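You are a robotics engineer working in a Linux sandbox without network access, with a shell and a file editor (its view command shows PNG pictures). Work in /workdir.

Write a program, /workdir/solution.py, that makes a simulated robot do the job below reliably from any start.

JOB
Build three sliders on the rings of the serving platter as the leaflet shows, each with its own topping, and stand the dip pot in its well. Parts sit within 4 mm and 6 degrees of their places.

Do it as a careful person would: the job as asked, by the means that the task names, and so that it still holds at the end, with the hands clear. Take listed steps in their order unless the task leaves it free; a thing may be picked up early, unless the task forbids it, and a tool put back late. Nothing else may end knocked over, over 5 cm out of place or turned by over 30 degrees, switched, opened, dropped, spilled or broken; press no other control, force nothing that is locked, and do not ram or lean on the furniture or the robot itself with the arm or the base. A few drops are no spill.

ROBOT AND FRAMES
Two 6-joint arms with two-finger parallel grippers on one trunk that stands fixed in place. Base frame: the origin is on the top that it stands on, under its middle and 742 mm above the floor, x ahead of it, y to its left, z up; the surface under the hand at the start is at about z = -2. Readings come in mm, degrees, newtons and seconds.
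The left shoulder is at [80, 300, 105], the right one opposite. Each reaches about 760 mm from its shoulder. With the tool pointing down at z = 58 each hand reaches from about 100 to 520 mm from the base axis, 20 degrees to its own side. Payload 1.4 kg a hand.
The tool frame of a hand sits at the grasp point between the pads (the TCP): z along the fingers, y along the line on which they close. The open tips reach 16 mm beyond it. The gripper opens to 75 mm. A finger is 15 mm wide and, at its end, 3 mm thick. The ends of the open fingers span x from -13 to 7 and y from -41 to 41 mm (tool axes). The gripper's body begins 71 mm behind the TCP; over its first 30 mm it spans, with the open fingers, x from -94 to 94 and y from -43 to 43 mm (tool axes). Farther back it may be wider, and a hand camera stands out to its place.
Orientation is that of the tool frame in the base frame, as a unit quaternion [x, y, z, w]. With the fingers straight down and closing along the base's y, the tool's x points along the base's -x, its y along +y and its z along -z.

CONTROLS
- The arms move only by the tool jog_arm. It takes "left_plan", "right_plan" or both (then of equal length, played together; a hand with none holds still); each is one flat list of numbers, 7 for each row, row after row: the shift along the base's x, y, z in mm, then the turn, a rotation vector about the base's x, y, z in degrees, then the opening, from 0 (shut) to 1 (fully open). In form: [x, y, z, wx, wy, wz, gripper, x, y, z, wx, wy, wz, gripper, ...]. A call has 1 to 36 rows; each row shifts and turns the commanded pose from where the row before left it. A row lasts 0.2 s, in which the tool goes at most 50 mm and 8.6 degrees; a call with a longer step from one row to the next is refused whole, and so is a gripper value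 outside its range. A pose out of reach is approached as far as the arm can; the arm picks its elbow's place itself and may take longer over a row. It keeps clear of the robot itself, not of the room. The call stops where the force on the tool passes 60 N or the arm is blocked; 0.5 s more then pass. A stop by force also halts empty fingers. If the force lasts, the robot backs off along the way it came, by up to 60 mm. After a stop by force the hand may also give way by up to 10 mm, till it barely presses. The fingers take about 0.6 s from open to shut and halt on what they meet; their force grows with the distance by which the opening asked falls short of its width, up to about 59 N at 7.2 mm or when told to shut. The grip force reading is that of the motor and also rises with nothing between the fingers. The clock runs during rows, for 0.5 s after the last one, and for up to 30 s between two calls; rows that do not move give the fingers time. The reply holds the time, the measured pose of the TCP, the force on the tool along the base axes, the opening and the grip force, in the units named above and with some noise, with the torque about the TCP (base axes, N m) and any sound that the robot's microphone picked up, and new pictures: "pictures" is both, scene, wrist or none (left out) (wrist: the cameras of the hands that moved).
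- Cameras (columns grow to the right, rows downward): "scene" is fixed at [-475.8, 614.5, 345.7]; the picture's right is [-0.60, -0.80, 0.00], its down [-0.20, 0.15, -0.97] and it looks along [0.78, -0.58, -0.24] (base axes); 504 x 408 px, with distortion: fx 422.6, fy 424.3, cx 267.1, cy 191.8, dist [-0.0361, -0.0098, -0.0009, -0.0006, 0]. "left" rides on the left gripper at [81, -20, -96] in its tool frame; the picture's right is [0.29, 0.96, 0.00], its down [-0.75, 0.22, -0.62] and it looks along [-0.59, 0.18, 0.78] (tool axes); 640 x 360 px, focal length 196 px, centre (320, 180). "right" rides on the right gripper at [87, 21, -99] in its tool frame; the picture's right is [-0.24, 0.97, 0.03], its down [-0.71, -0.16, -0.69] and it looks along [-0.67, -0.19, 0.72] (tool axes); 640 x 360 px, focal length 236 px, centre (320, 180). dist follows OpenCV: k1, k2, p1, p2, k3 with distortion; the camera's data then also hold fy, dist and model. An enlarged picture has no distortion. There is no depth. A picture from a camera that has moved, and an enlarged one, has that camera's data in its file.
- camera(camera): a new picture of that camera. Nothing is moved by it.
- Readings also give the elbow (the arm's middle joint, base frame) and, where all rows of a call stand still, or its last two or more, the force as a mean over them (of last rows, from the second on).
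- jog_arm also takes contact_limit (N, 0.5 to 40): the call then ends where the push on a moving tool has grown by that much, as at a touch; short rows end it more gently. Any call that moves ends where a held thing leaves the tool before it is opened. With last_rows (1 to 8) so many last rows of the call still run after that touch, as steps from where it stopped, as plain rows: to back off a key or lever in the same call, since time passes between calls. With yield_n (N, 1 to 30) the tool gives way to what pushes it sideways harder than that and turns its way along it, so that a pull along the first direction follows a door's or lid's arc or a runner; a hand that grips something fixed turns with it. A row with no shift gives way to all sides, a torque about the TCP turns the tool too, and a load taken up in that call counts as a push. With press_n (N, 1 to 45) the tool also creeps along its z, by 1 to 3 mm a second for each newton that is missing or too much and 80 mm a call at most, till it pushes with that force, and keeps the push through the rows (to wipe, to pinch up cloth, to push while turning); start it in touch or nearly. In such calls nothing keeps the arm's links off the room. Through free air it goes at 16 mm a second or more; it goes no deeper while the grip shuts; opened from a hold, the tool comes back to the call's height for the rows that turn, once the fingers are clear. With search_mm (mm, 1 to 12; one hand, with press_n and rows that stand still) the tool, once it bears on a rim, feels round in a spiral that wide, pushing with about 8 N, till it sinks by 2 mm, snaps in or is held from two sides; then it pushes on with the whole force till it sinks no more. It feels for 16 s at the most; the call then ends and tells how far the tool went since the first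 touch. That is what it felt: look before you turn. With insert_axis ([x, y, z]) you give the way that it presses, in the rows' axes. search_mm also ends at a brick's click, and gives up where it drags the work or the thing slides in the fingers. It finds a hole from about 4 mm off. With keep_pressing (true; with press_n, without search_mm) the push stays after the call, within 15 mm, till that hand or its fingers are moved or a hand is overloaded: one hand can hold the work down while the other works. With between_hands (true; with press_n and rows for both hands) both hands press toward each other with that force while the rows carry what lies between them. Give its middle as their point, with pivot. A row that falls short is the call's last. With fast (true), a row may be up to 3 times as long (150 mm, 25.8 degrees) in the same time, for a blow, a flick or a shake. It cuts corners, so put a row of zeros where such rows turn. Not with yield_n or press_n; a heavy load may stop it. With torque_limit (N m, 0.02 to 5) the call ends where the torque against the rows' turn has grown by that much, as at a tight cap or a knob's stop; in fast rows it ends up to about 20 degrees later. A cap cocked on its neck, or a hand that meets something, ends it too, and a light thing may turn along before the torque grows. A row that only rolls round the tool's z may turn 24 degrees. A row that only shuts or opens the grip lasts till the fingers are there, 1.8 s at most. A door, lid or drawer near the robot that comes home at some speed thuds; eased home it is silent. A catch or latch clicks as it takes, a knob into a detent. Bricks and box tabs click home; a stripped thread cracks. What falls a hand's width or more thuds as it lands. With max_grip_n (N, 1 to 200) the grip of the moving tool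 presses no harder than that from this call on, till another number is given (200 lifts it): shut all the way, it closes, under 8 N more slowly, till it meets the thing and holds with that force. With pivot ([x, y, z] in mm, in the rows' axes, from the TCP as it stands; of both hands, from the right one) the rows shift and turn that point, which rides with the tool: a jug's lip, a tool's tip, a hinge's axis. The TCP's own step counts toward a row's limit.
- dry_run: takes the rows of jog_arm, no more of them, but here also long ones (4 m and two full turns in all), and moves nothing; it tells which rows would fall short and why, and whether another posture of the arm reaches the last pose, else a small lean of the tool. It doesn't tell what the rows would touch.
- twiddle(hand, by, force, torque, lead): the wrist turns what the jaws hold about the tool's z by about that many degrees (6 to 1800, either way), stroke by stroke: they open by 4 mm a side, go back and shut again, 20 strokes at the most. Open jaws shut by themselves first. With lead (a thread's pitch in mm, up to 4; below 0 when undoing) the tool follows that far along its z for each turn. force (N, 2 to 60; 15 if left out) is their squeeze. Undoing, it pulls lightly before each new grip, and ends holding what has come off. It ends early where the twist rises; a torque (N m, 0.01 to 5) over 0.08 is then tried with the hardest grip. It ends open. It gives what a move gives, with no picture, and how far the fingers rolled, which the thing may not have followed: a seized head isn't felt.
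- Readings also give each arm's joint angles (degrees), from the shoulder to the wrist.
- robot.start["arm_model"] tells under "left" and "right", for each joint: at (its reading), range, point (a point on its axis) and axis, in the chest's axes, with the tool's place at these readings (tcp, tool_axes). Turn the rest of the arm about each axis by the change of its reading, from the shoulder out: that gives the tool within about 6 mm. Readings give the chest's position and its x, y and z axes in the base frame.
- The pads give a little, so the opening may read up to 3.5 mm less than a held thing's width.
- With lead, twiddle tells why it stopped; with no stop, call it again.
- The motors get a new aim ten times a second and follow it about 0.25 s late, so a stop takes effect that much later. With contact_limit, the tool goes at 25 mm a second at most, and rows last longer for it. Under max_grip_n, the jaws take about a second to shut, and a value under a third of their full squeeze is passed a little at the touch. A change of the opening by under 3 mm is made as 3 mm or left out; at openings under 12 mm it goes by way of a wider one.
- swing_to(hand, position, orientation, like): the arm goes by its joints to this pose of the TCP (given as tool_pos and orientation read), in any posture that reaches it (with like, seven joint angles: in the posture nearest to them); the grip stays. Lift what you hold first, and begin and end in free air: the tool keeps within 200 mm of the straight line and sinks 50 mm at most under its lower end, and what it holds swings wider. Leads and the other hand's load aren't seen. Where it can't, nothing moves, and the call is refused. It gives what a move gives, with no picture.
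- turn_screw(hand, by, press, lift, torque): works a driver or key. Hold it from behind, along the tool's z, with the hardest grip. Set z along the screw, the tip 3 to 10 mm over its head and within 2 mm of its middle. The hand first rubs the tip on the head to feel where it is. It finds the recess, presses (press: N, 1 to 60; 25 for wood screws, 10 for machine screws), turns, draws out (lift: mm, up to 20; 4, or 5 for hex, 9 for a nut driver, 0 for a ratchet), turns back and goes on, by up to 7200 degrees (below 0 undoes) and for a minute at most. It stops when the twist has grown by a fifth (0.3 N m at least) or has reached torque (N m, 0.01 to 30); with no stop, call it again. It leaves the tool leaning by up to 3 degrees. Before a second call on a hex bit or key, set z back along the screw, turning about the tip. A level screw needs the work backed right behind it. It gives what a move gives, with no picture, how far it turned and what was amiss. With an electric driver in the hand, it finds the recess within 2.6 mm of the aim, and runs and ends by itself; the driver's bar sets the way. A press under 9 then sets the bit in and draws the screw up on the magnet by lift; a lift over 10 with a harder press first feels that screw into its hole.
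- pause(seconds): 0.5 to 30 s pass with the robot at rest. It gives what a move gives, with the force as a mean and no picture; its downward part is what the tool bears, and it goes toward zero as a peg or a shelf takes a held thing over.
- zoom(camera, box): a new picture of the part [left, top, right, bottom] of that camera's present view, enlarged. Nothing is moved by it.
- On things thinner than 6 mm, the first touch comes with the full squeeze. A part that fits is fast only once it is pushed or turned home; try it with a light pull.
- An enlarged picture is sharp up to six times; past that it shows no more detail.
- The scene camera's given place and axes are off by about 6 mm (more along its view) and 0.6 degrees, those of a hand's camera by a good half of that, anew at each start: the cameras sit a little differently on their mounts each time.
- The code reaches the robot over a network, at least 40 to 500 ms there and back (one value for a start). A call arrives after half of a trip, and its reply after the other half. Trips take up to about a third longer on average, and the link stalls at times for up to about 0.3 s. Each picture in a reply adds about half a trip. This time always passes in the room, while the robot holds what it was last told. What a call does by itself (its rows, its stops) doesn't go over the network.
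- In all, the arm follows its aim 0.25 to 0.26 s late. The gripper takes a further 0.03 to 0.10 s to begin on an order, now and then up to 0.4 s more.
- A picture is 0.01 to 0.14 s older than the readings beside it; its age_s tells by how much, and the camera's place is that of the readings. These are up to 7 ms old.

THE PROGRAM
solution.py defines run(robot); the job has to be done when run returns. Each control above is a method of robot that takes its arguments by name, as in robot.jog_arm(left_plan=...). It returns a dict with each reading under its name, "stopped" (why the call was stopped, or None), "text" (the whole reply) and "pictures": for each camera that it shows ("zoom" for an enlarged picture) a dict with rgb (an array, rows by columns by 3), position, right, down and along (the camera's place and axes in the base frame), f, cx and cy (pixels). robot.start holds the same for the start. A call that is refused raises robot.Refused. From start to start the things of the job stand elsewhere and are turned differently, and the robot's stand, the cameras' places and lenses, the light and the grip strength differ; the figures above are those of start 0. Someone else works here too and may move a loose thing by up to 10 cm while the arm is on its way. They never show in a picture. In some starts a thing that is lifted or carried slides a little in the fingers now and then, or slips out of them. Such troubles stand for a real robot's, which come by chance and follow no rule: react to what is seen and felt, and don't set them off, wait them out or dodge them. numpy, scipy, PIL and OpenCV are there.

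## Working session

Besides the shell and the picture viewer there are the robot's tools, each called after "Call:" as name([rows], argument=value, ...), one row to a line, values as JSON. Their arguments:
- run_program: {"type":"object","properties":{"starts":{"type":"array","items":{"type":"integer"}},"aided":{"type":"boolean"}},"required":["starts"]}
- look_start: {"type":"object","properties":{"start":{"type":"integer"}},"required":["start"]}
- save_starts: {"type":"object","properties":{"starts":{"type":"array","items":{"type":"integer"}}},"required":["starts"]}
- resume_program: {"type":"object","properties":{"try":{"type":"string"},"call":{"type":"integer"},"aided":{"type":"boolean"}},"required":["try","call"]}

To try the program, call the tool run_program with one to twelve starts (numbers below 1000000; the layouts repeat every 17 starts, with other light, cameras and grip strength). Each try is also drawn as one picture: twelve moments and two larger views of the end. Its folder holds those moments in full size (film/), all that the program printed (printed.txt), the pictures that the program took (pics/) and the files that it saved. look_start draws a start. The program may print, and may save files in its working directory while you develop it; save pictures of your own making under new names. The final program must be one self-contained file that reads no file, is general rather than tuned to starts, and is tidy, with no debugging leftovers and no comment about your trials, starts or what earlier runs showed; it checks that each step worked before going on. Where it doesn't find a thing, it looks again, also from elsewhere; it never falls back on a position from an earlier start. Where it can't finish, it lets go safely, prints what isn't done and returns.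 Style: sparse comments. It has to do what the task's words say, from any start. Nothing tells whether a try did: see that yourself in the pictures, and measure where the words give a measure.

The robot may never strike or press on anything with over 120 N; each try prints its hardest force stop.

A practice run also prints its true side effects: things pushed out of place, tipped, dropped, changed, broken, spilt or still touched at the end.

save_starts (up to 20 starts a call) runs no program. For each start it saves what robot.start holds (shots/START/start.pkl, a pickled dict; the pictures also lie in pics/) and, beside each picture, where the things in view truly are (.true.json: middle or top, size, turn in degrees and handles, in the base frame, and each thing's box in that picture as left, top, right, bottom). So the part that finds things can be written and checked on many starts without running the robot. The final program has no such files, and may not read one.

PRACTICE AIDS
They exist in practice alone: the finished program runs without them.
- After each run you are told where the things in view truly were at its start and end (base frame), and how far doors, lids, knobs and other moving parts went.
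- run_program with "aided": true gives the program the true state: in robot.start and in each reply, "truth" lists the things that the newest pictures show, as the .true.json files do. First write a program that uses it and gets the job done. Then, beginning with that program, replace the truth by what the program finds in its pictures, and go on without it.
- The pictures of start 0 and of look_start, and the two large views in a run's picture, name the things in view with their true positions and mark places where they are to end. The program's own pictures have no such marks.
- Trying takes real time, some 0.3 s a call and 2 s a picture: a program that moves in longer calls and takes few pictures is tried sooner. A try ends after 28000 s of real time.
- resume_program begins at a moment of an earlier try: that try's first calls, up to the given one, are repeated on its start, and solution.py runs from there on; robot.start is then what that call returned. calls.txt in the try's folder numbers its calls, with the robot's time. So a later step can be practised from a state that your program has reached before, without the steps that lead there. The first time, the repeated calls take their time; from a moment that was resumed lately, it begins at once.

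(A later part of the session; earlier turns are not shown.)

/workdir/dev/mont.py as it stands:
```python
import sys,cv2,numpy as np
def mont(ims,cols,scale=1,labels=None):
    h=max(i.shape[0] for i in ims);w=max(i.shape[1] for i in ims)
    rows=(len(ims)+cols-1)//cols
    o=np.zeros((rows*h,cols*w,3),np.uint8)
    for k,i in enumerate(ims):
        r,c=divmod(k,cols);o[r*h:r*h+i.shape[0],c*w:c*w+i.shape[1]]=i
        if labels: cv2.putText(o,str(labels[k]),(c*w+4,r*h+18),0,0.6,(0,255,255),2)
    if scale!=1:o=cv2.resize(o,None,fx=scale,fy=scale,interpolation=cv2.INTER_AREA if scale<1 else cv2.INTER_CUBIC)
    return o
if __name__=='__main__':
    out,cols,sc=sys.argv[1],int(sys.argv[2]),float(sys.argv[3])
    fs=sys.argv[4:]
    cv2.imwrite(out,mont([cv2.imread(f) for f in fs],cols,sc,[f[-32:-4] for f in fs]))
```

View /workdir/dev/m1.png

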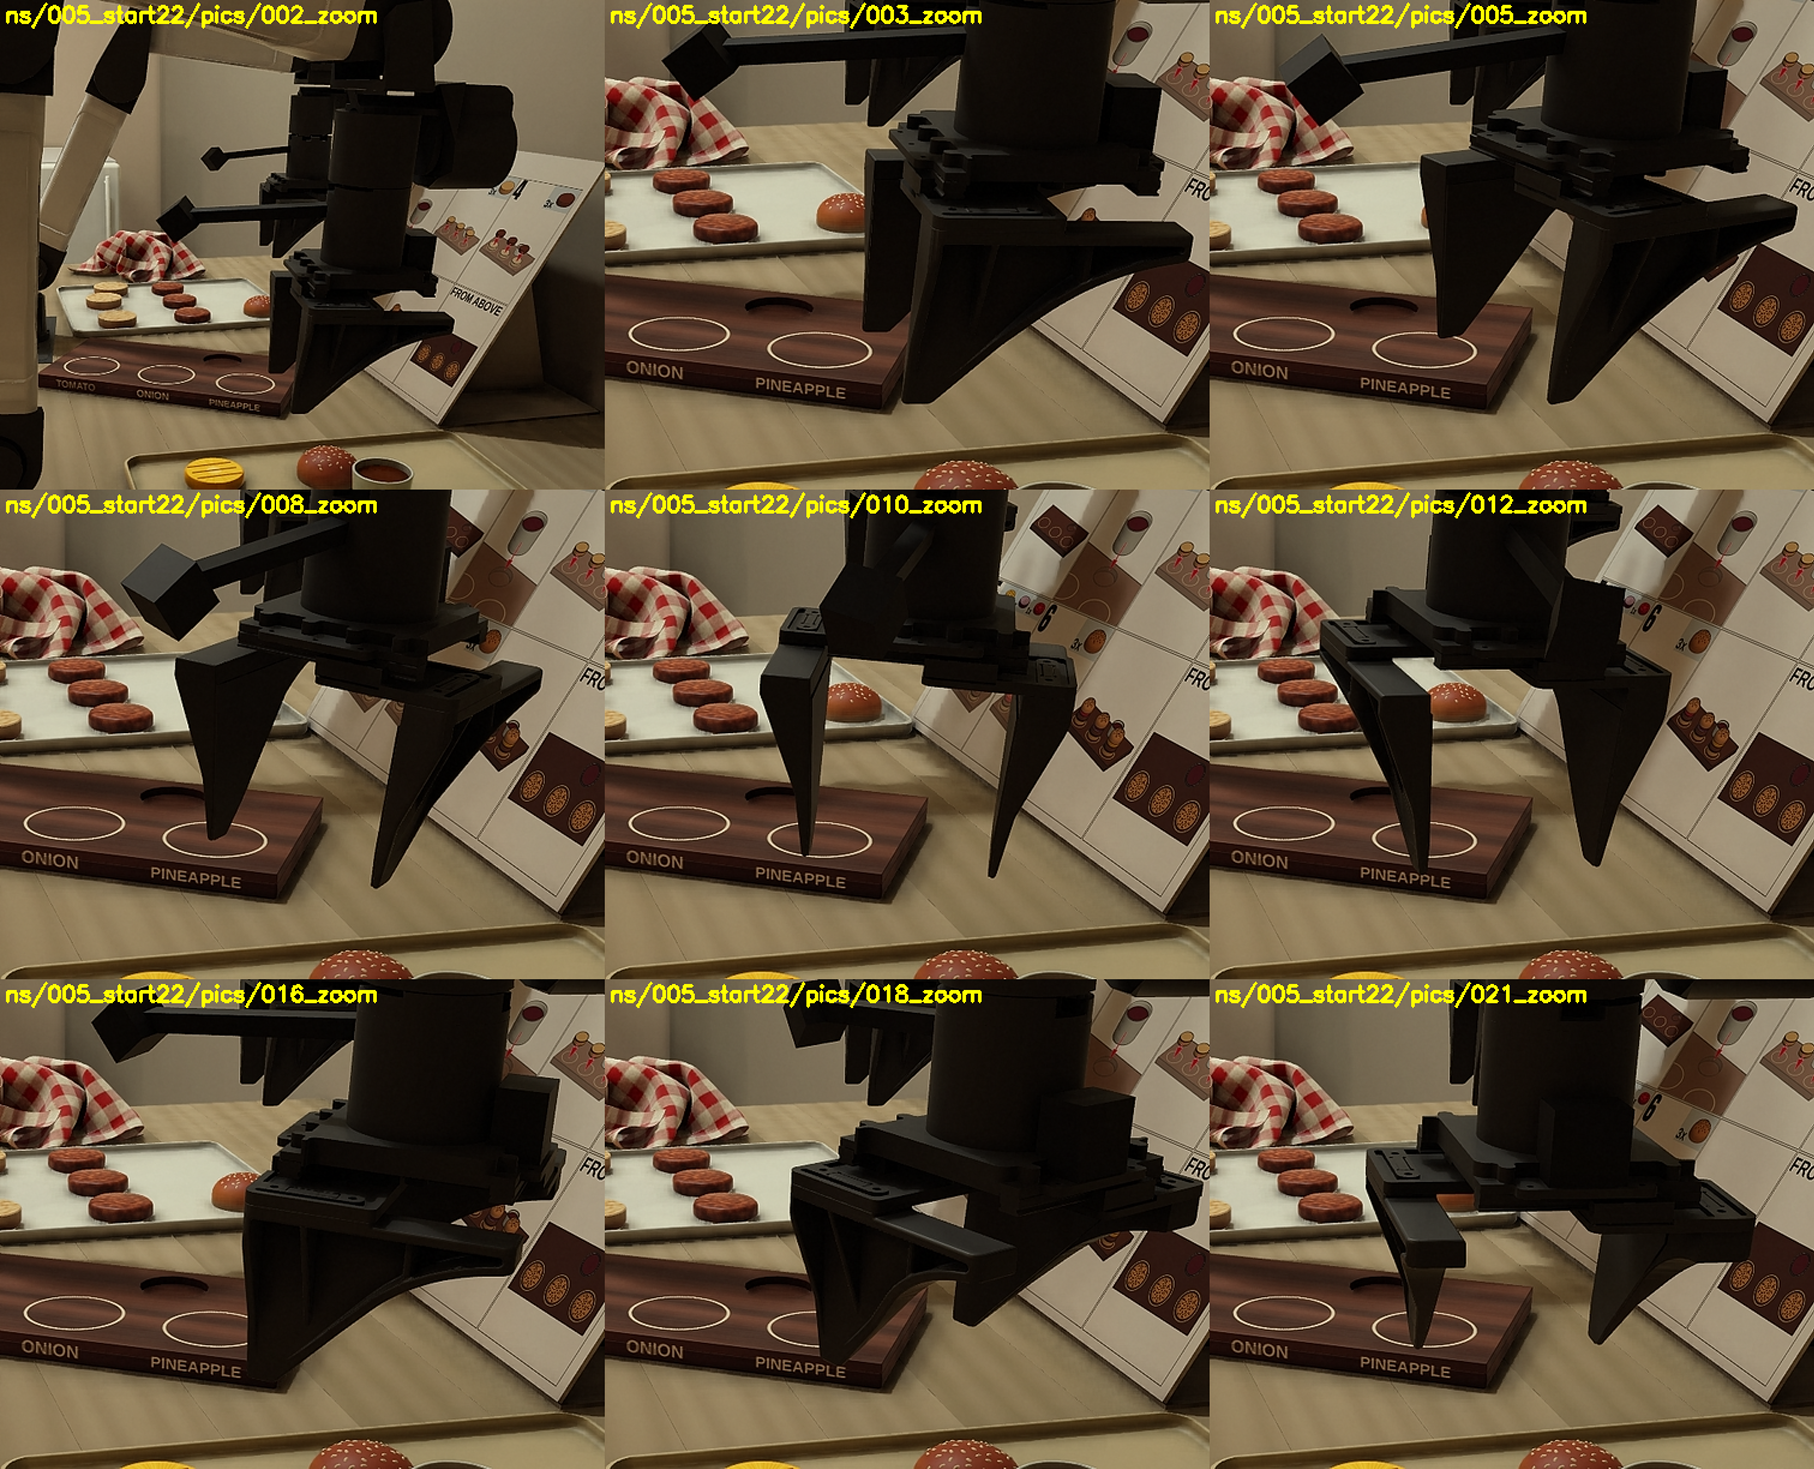

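```bash
cd /workdir && cat > dev/logger.py <<'E'


# ---- development logger ----
import pickle as _pk, traceback as _tb
_LOG = []
_run = run
class _Spy:
    def __init__(s, r):
        s._r = r; s.start = r.start; s.Refused = r.Refused; s._keep('start', {}, r.start)
    def _keep(s, n, kw, r):
        d = dict(r); d['pictures'] = {c: {a: b for a, b in p.items() if a != 'rgb'} for c, p in r.get('pictures', {}).items()}
        _LOG.append((n, kw, d))
    def __getattr__(s, n):
        f = getattr(s._r, n)
        def g(**kw):
            try: r = f(**kw)
            except s.Refused as e:
                _LOG.append((n, kw, {'refused': str(e), 'pictures': {}})); raise
            s._keep(n, kw, r); return r
        return g
def run(robot):
    import contextlib
    with open('out.txt', 'w') as f, contextlib.redirect_stdout(f):
        try: _run(_Spy(robot))
        except Exception: print(_tb.format_exc())
    _pk.dump(_LOG, open('log.pkl', 'wb'))
    print(open('out.txt').read()[-200:])
E
cat > dev/base.py <<'E'
import time, numpy as np
from scipy.spatial.transform import Rotation as Rot
np.set_printoptions(precision=1,suppress=True,linewidth=200)
DOWN=np.diag([-1.,1,-1])
def pose(yaw,tilt=0): return Rot.from_euler('ZY',[yaw,-tilt],degrees=True).as_matrix()@DOWN
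class B:
    def __init__(s,robot):
        s.r=robot;st=robot.start
        s.p={h:np.array(st[h+'_tool_pos']) for h in('left','right')}
        s.R={h:Rot.from_quat(st[h+'_orientation']).as_matrix() for h in('left','right')}
        s.g={'left':1,'right':1};s.last=st
    def go(s,goals,step=35,hold=1,**kw):
        D={h:(np.array(p)-s.p[h],Rot.from_matrix(R@s.R[h].T).as_rotvec(degrees=True)) for h,(p,R) in goals.items()}
        n=int(max(1,*[np.ceil(max(np.linalg.norm(d)/step,np.linalg.norm(w)/8)) for d,w in D.values()]))
        r=s.r.jog_arm(**{h+'_plan':[*(d/n),*(w/n),s.g[h]]*n+[0,0,0,0,0,0,s.g[h]]*hold for h,(d,w) in D.items()},**kw)
        for h,(p,R) in goals.items():
            s.p[h]=np.array(p,float);s.R[h]=R
            print(h,s.p[h],'err',r[h+'_tool_pos']-s.p[h],(Rot.from_quat(r[h+'_orientation'])*Rot.from_matrix(R).inv()).as_rotvec(degrees=True),r[h+'_ft_force'],r[h+'_grip_width'],r[h+'_gripper_force'],r['stopped'],[(k,v) for k,v in r.items() if 'reach' in k or 'sound' in k])
        s.last=r
        return r
def polar(h,az,r,z):
    sg=1 if h=='left' else -1;a=np.radians(az)
    return np.array([60+r*np.cos(a),sg*(300+r*np.sin(a)),z])
E
cat > dev/survey.py <<'E'
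def run(robot):
    b=B(robot);H=(('left',1),('right',-1))
    b.go({h:(polar(h,0,170,160),pose(0)) for h,sg in H},pictures='wrist')
    b.g={'left':0,'right':0}
    for az in(40,0,-45):
        b.go({h:(polar(h,az,150,160),pose(sg*az)) for h,sg in H},pictures='wrist',hold=2)
    b.go({h:(polar(h,-30,240,200),pose(sg*-15,20)) for h,sg in H},pictures='wrist')
E
cat dev/base.py dev/survey.py dev/logger.py > solution.py
```

```text
(no output)
```

Call:
run_program(starts=[0,2,5], aided=true)

```text
start 0: the program ran to its end; ended at 11 s after 5 calls; force stops 0; side effects: none; picture: runs/006_start0/film.png
truly, at the start (base frame, mm): serving platter middle [270.0, 80.0, 6.0], turned -17.0 degrees; bottom bun middle [213.0, 454.0, 9.0], turned -145.0 degrees; fried patty middle [320.0, 460.0, 8.0], turned -84.0 degrees; tomato slice middle [270.0, -280.0, 6.0], turned 22.0 degrees; sesame top bun middle [423.0, 320.0, 14.0], turned 149.0 degrees; bottom bun middle [204.0, 366.0, 9.0], turned 16.0 degrees; fried patty middle [328.0, 382.0, 8.0], turned -34.0 degrees; onion slice middle [308.0, -369.0, 6.0], turned -29.0 degrees; sesame top bun middle [375.0, -274.0, 14.0], turned -150.0 degrees; bottom bun middle [253.0, 291.0, 9.0], turned 72.0 degrees; fried patty middle [336.0, 304.0, 8.0], turned 16.0 degrees; pineapple slice middle [278.0, -215.0, 6.0], turned 21.0 degrees; sesame top bun middle [390.0, -349.0, 14.0], turned -59.0 degrees; dip pot middle [386.0, -179.0, 18.0], turned -52.0 degrees; cream tray middle [376.0, -276.0, 3.0], turned -79.0 degrees; white tray middle [314.0, 381.0, 3.0], turned -84.0 degrees
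truly, at the end (base frame, mm): serving platter middle [270.0, 80.0, 6.0], turned -17.0 degrees; bottom bun middle [213.0, 454.0, 9.0], turned -145.0 degrees; fried patty middle [320.0, 460.0, 8.0], turned -84.0 degrees; tomato slice middle [270.0, -280.0, 6.0], turned 22.0 degrees; sesame top bun middle [423.0, 320.0, 14.0], turned 149.0 degrees; bottom bun middle [204.0, 366.0, 9.0], turned 16.0 degrees; fried patty middle [328.0, 382.0, 8.0], turned -34.0 degrees; onion slice middle [308.0, -369.0, 6.0], turned -29.0 degrees; sesame top bun middle [375.0, -274.0, 14.0], turned -150.0 degrees; bottom bun middle [253.0, 291.0, 9.0], turned 72.0 degrees; fried patty middle [336.0, 304.0, 8.0], turned 16.0 degrees; pineapple slice middle [278.0, -215.0, 6.0], turned 21.0 degrees; sesame top bun middle [390.0, -349.0, 14.0], turned -59.0 degrees; dip pot middle [386.0, -179.0, 18.0], turned -52.0 degrees; cream tray middle [376.0, -276.0, 3.0], turned -79.0 degrees; white tray middle [314.0, 381.0, 3.0], turned -84.0 degrees

left [267.8 180.  200. ] err [-3.1 -0.4  0.4] [ 0.1  0.9 -0.9] [-1.8, 0.3, -0.8] 0.0 39.8 None []
right [ 267.8 -180.   200. ] err [-2.7 -0.8 -0.7] [-0.   0.9  1. ] [0.6, -0.4, 0.8] 0.0 41.8 None []

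start 2: the program ran to its end; ended at 13 s after 5 calls; force stops 0; side effects: none; picture: runs/006_start2/film.png
truly, at the start (base frame, mm): serving platter middle [297.0, -193.0, 3.0], turned -155.0 degrees; bottom bun middle [278.0, 200.0, 6.0], turned 159.0 degrees; fried patty middle [358.0, 218.0, 5.0], turned -88.0 degrees; tomato slice middle [272.0, 129.0, 3.0], turned 36.0 degrees; sesame top bun middle [357.0, -422.0, 11.0], turned 26.0 degrees; bottom bun middle [249.0, -494.0, 6.0], turned 180.0 degrees; fried patty middle [361.0, 134.0, 5.0], turned -38.0 degrees; onion slice middle [278.0, -582.0, 3.0], turned -38.0 degrees; sesame top bun middle [372.0, -520.0, 11.0], turned 52.0 degrees; bottom bun middle [245.0, 46.0, 6.0], turned -113.0 degrees; fried patty middle [363.0, 51.0, 5.0], turned 12.0 degrees; pineapple slice middle [273.0, -415.0, 3.0], turned 12.0 degrees; sesame top bun middle [450.0, 56.0, 11.0], turned 112.0 degrees; dip pot middle [357.0, -586.0, 15.0], turned 94.0 degrees; napkin middle [335.0, 400.0, 19.0], its own corners [[370.0, 447.0, -6.0], [211.0, 411.0, 2.0], [369.0, 332.0, 30.0], [459.0, 361.0, -4.0]], 21% lying open; cream tray middle [365.0, -496.0, 0.0], turned -88.0 degrees
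truly, at the end (base frame, mm): serving platter middle [297.0, -193.0, 3.0], turned -155.0 degrees; bottom bun middle [278.0, 200.0, 6.0], turned 159.0 degrees; fried patty middle [358.0, 218.0, 5.0], turned -88.0 degrees; tomato slice middle [272.0, 129.0, 3.0], turned 36.0 degrees; sesame top bun middle [357.0, -422.0, 11.0], turned 26.0 degrees; bottom bun middle [249.0, -494.0, 6.0], turned 180.0 degrees; fried patty middle [361.0, 134.0, 5.0], turned -38.0 degrees; onion slice middle [278.0, -582.0, 3.0], turned -38.0 degrees; sesame top bun middle [372.0, -520.0, 11.0], turned 52.0 degrees; bottom bun middle [245.0, 46.0, 6.0], turned -113.0 degrees; fried patty middle [363.0, 51.0, 5.0], turned 12.0 degrees; pineapple slice middle [273.0, -415.0, 3.0], turned 12.0 degrees; sesame top bun middle [450.0, 56.0, 11.0], turned 112.0 degrees; dip pot middle [357.0, -586.0, 15.0], turned 94.0 degrees; white tray middle [346.0, 134.0, 0.0], turned -88.0 degrees; napkin middle [335.0, 400.0, 19.0], its own corners [[370.0, 447.0, -6.0], [211.0, 411.0, 2.0], [369.0, 332.0, 30.0], [459.0, 361.0, -4.0]], 21% lying open
eft [267.8 180.  200. ] err [-2.9 -2.1 -0.1] [ 0.2  1.  -0.9] [-1.0, 1.4, -2.1] 0.0 38.2 None []
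right [ 267.8 -180.   200. ] err [-2.9 -1.5  0. ] [-0.   0.8  1. ] [-1.8, -0.8, -2.4] 0.0 38.4 None []

start 5: the program ran to its end; ended at 12 s after 5 calls; force stops 0; side effects: none; picture: runs/006_start5/film.png
truly, at the start (base frame, mm): serving platter middle [248.0, 113.0, 8.0], turned -25.0 degrees; bottom bun middle [187.0, 523.0, 11.0], turned -151.0 degrees; fried patty middle [280.0, 526.0, 10.0], turned -83.0 degrees; tomato slice middle [246.0, -246.0, 8.0], turned -152.0 degrees; sesame top bun middle [409.0, 385.0, 17.0], turned -170.0 degrees; bottom bun middle [173.0, 448.0, 11.0], turned 99.0 degrees; fried patty middle [290.0, 442.0, 10.0], turned -33.0 degrees; onion slice middle [271.0, -330.0, 8.0], turned -34.0 degrees; sesame top bun middle [356.0, -166.0, 17.0], turned -49.0 degrees; bottom bun middle [190.0, 341.0, 11.0], turned -130.0 degrees; fried patty middle [300.0, 359.0, 10.0], turned 17.0 degrees; pineapple slice middle [254.0, -163.0, 9.0], turned 16.0 degrees; sesame top bun middle [396.0, -298.0, 17.0], turned -108.0 degrees; dip pot middle [384.0, -224.0, 20.0], turned -136.0 degrees; cream tray middle [352.0, -237.0, 5.0], turned -84.0 degrees; slider platter leaflet middle [572.0, 159.0, 132.0], turned -83.0 degrees
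truly, at the end (base frame, mm): serving platter middle [248.0, 113.0, 8.0], turned -25.0 degrees; bottom bun middle [187.0, 523.0, 11.0], turned -151.0 degrees; fried patty middle [280.0, 526.0, 10.0], turned -83.0 degrees; tomato slice middle [246.0, -246.0, 8.0], turned -152.0 degrees; sesame top bun middle [409.0, 385.0, 17.0], turned -170.0 degrees; fried patty middle [290.0, 442.0, 10.0], turned -33.0 degrees; onion slice middle [271.0, -330.0, 8.0], turned -34.0 degrees; sesame top bun middle [356.0, -166.0, 17.0], turned -49.0 degrees; bottom bun middle [190.0, 341.0, 11.0], turned -130.0 degrees; fried patty middle [300.0, 359.0, 10.0], turned 17.0 degrees; pineapple slice middle [254.0, -163.0, 9.0], turned 16.0 degrees; sesame top bun middle [396.0, -298.0, 17.0], turned -108.0 degrees; dip pot middle [384.0, -224.0, 20.0], turned -136.0 degrees; cream tray middle [352.0, -237.0, 5.0], turned -84.0 degrees; slider platter leaflet middle [572.0, 159.0, 132.0], turned -83.0 degrees; white tray middle [275.0, 441.0, 5.0], turned -83.0 degrees
]
left [267.8 180.  200. ] err [-2.2 -0.6 -0.3] [-0.1  0.7 -0.7] [-2.1, 0.3, -1.7] 0.0 44.8 None []
right [ 267.8 -180.   200. ] err [-2.2 -0.2 -1. ] [0.  1.1 0.7] [-1.8, -0.7, -1.6] 0.0 44.6 None []
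```

```bash
cd /workdir; ls runs; d=$(ls -d runs/*|tail -1); ls $d $d/pics; cat $d/out.txt; python3 dev/mont.py dev/m1.png 3 1 $(ls $d/pics/*png | tail -10 | head -10|tail -9)
```

```text
002_start1
003_start3
005_start22
006_start0
006_start2
006_start5
runs/006_start5:
calls.txt
film
film.png
log.pkl
out.txt
pics
printed.txt
solution.py

runs/006_start5/pics:
000_left.json
000_left.png
000_right.json
000_right.png
000_scene.json
000_scene.png
001_left.json
001_left.png
001_right.json
001_right.png
002_left.json
002_left.png
002_right.json
002_right.png
003_left.json
003_left.png
003_right.json
003_right.png
005_left.json
005_left.png
005_right.json
005_right.png
006_left.json
006_left.png
006_right.json
006_right.png
left [230. 300. 160.] err [ 1.8 -0.9  0.2] [-0.3 -0.3  0.3] [1.4, 0.2, 1.5] 75.0 0.1 None []
right [ 230. -300.  160.] err [ 1.1  1.2 -0.9] [ 0.5  0.  -0.5] [1.7, 0.8, 1.6] 75.0 0.0 None []
left [174.9 396.4 160. ] err [-0.1  1.6 -1.1] [ 0.1 -0.1  0.2] [-0.8, 0.5, -0.9] 0.0 44.6 None []
right [ 174.9 -396.4  160. ] err [-2.2  0.   0.5] [-0.2  0.1 -0.3] [-0.1, 0.3, -1.0] 0.0 44.6 None []
left [210. 300. 160.] err [ 0.  -0.7 -0.3] [-0.3  0.2  0.5] [-2.1, -0.2, -1.0] 0.0 44.7 None []
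right [ 210. -300.  160.] err [-1.1  2.   2.7] [ 0.3  0.2 -0.2] [-0.9, -0.9, -0.9] 0.0 44.5 None []
left [166.1 193.9 160. ] err [-1.6 -0.8 -0.3] [-0.2  0.3  0.4] [-0.5, 1.1, -0.3] 0.0 44.7 None []
right [ 166.1 -193.9  160. ] err [-2.7  1.5  1. ] [ 0.1  0.7 -0.4] [-0.2, -1.1, -1.0] 0.0 44.2 None []
left [267.8 180.  200. ] err [-2.2 -0.6 -0.3] [-0.1  0.7 -0.7] [-2.1, 0.3, -1.7] 0.0 44.8 None []
right [ 267.8 -180.   200. ] err [-2.2 -0.2 -1. ] [0.  1.1 0.7] [-1.8, -0.7, -1.6] 0.0 44.6 None []
```

View /workdir/dev/m1.png

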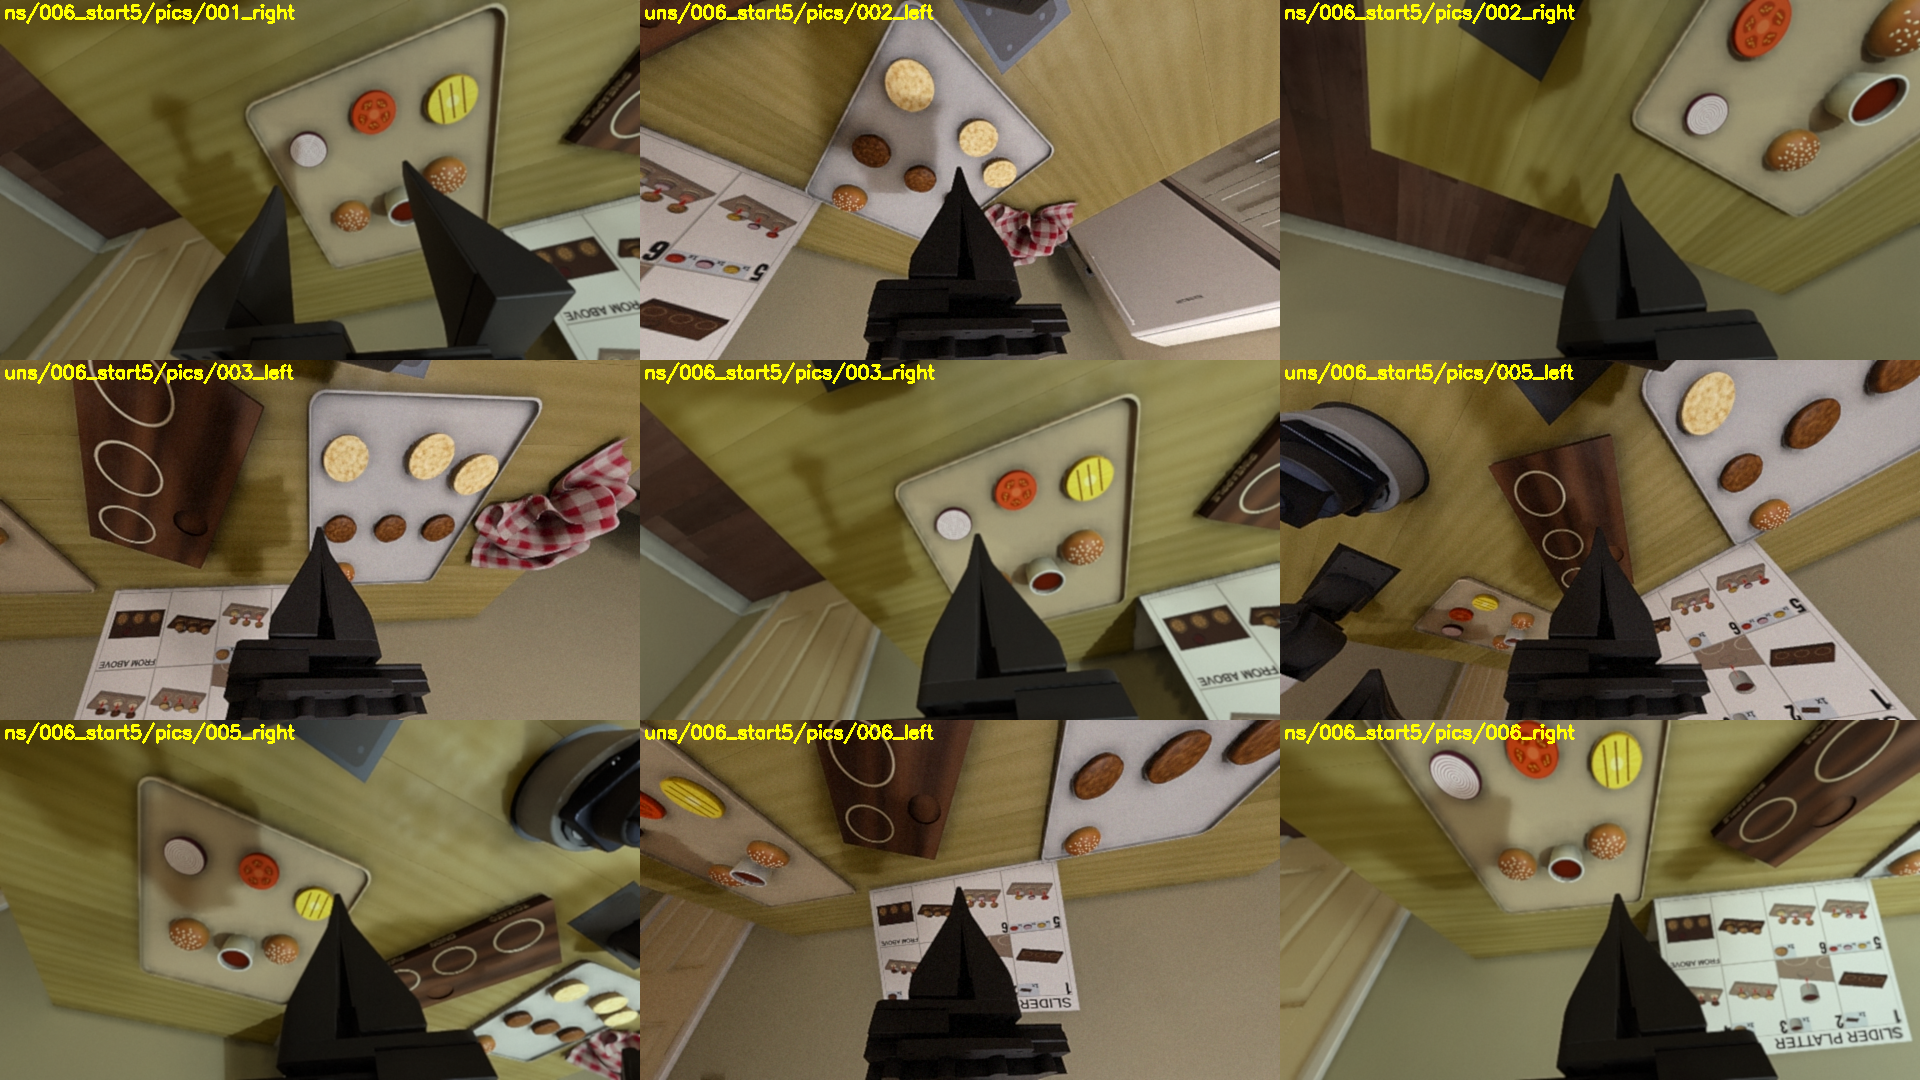

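```bash
cd /workdir && sed -i "s/read()\[-200:\])/read()[-80:])/" dev/logger.py && cat > dev/survey.py <<'E'
def proj(c,p):
    d=np.array(p)-c['position'];z=d@c['along']
    return np.array([c['cx']+c['f']*(d@c['right'])/z,c['cy']+c['f']*(d@c['down'])/z])
def run(robot):
    b=B(robot);H=(('left',1),('right',-1));T={}
    def upd(r):
        for t in r.get('truth',[]): T[(t['name'],tuple(t['centre']))]=t
    upd(robot.start)
    b.g={'left':0,'right':0}
    for az in(15,-15,-50):
        upd(b.go({h:(polar(h,az,150,160),pose(sg*az)) for h,sg in H},pictures='wrist',hold=2))
    mid=[t for t in T.values() if t['name']=='cream tray'][0]['centre'][1]+330
    if mid>-50: goal=(np.array([260,mid+170,190]),pose(25,20))
    else: goal=(np.array([260,mid+270,190]),pose(10,20))
    r=b.go({'left':goal,'right':(polar('right',0,150,160),pose(0))},pictures='wrist');upd(r)
    L=[t for t in T.values() if 'leaflet' in t['name']]
    c=np.array(L[0]['centre']) if L else np.array([600,mid,130])
    u=proj(r['pictures']['left'],c+[-55,130,-60]);u=np.clip(u,[107,60],[533,300])
    upd(robot.zoom(camera='left',box=[int(u[0]-107),int(u[1]-60),int(u[0]+107),int(u[1]+60)]))
    b.g={'left':1,'right':1}
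    b.go({h:(polar(h,0,200,150),pose(0)) for h,sg in H},pictures='wrist',hold=3)
    for h,sg in H: robot.zoom(camera=h,box=[213,120,427,240])
    rng=np.random.default_rng(int(robot.start['pictures']['left']['f']*10))
    P=[t for t in T.values() if t['name'].startswith('serv')][0]
    k=P['size'][0]/300;a=np.radians(P['yaw']);u=np.array([np.cos(a),np.sin(a)]);v=np.array([-u[1],u[0]])
    pts=[np.array(P['centre'][:2])+k*(x*u+y*v) for x,y in((-95,-32),(0,-32),(95,-32),(48,45))]
    parts=[np.array(t['centre'][:2]) for t in T.values() if t['name'].split()[-1] in('bun','patty','slice','pot')]
    for h,sg in H:
        for p,z in [(p,70) for p in parts if (p[1]-mid)*sg>0]+[(p,rng.uniform(55,100)) for p in pts]:
            d=p-[60,300*sg];r=np.linalg.norm(d);az=np.degrees(np.arctan2(d[1],d[0]))
            if r<200 or r>510: continue
            tilt=0 if r<340 else 12 if r<440 else 20
            Rm=pose(az,tilt)@Rot.from_euler('z',rng.uniform(-40,40)*(tilt<15),degrees=True).as_matrix()
            b.go({h:(np.r_[p,z],Rm)},pictures='wrist',hold=2)
        b.go({h:(polar(h,0,200,150),pose(0))})
    print('done')
E
cat dev/base.py dev/survey.py dev/logger.py > solution.py
```

```text
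(no output)
```

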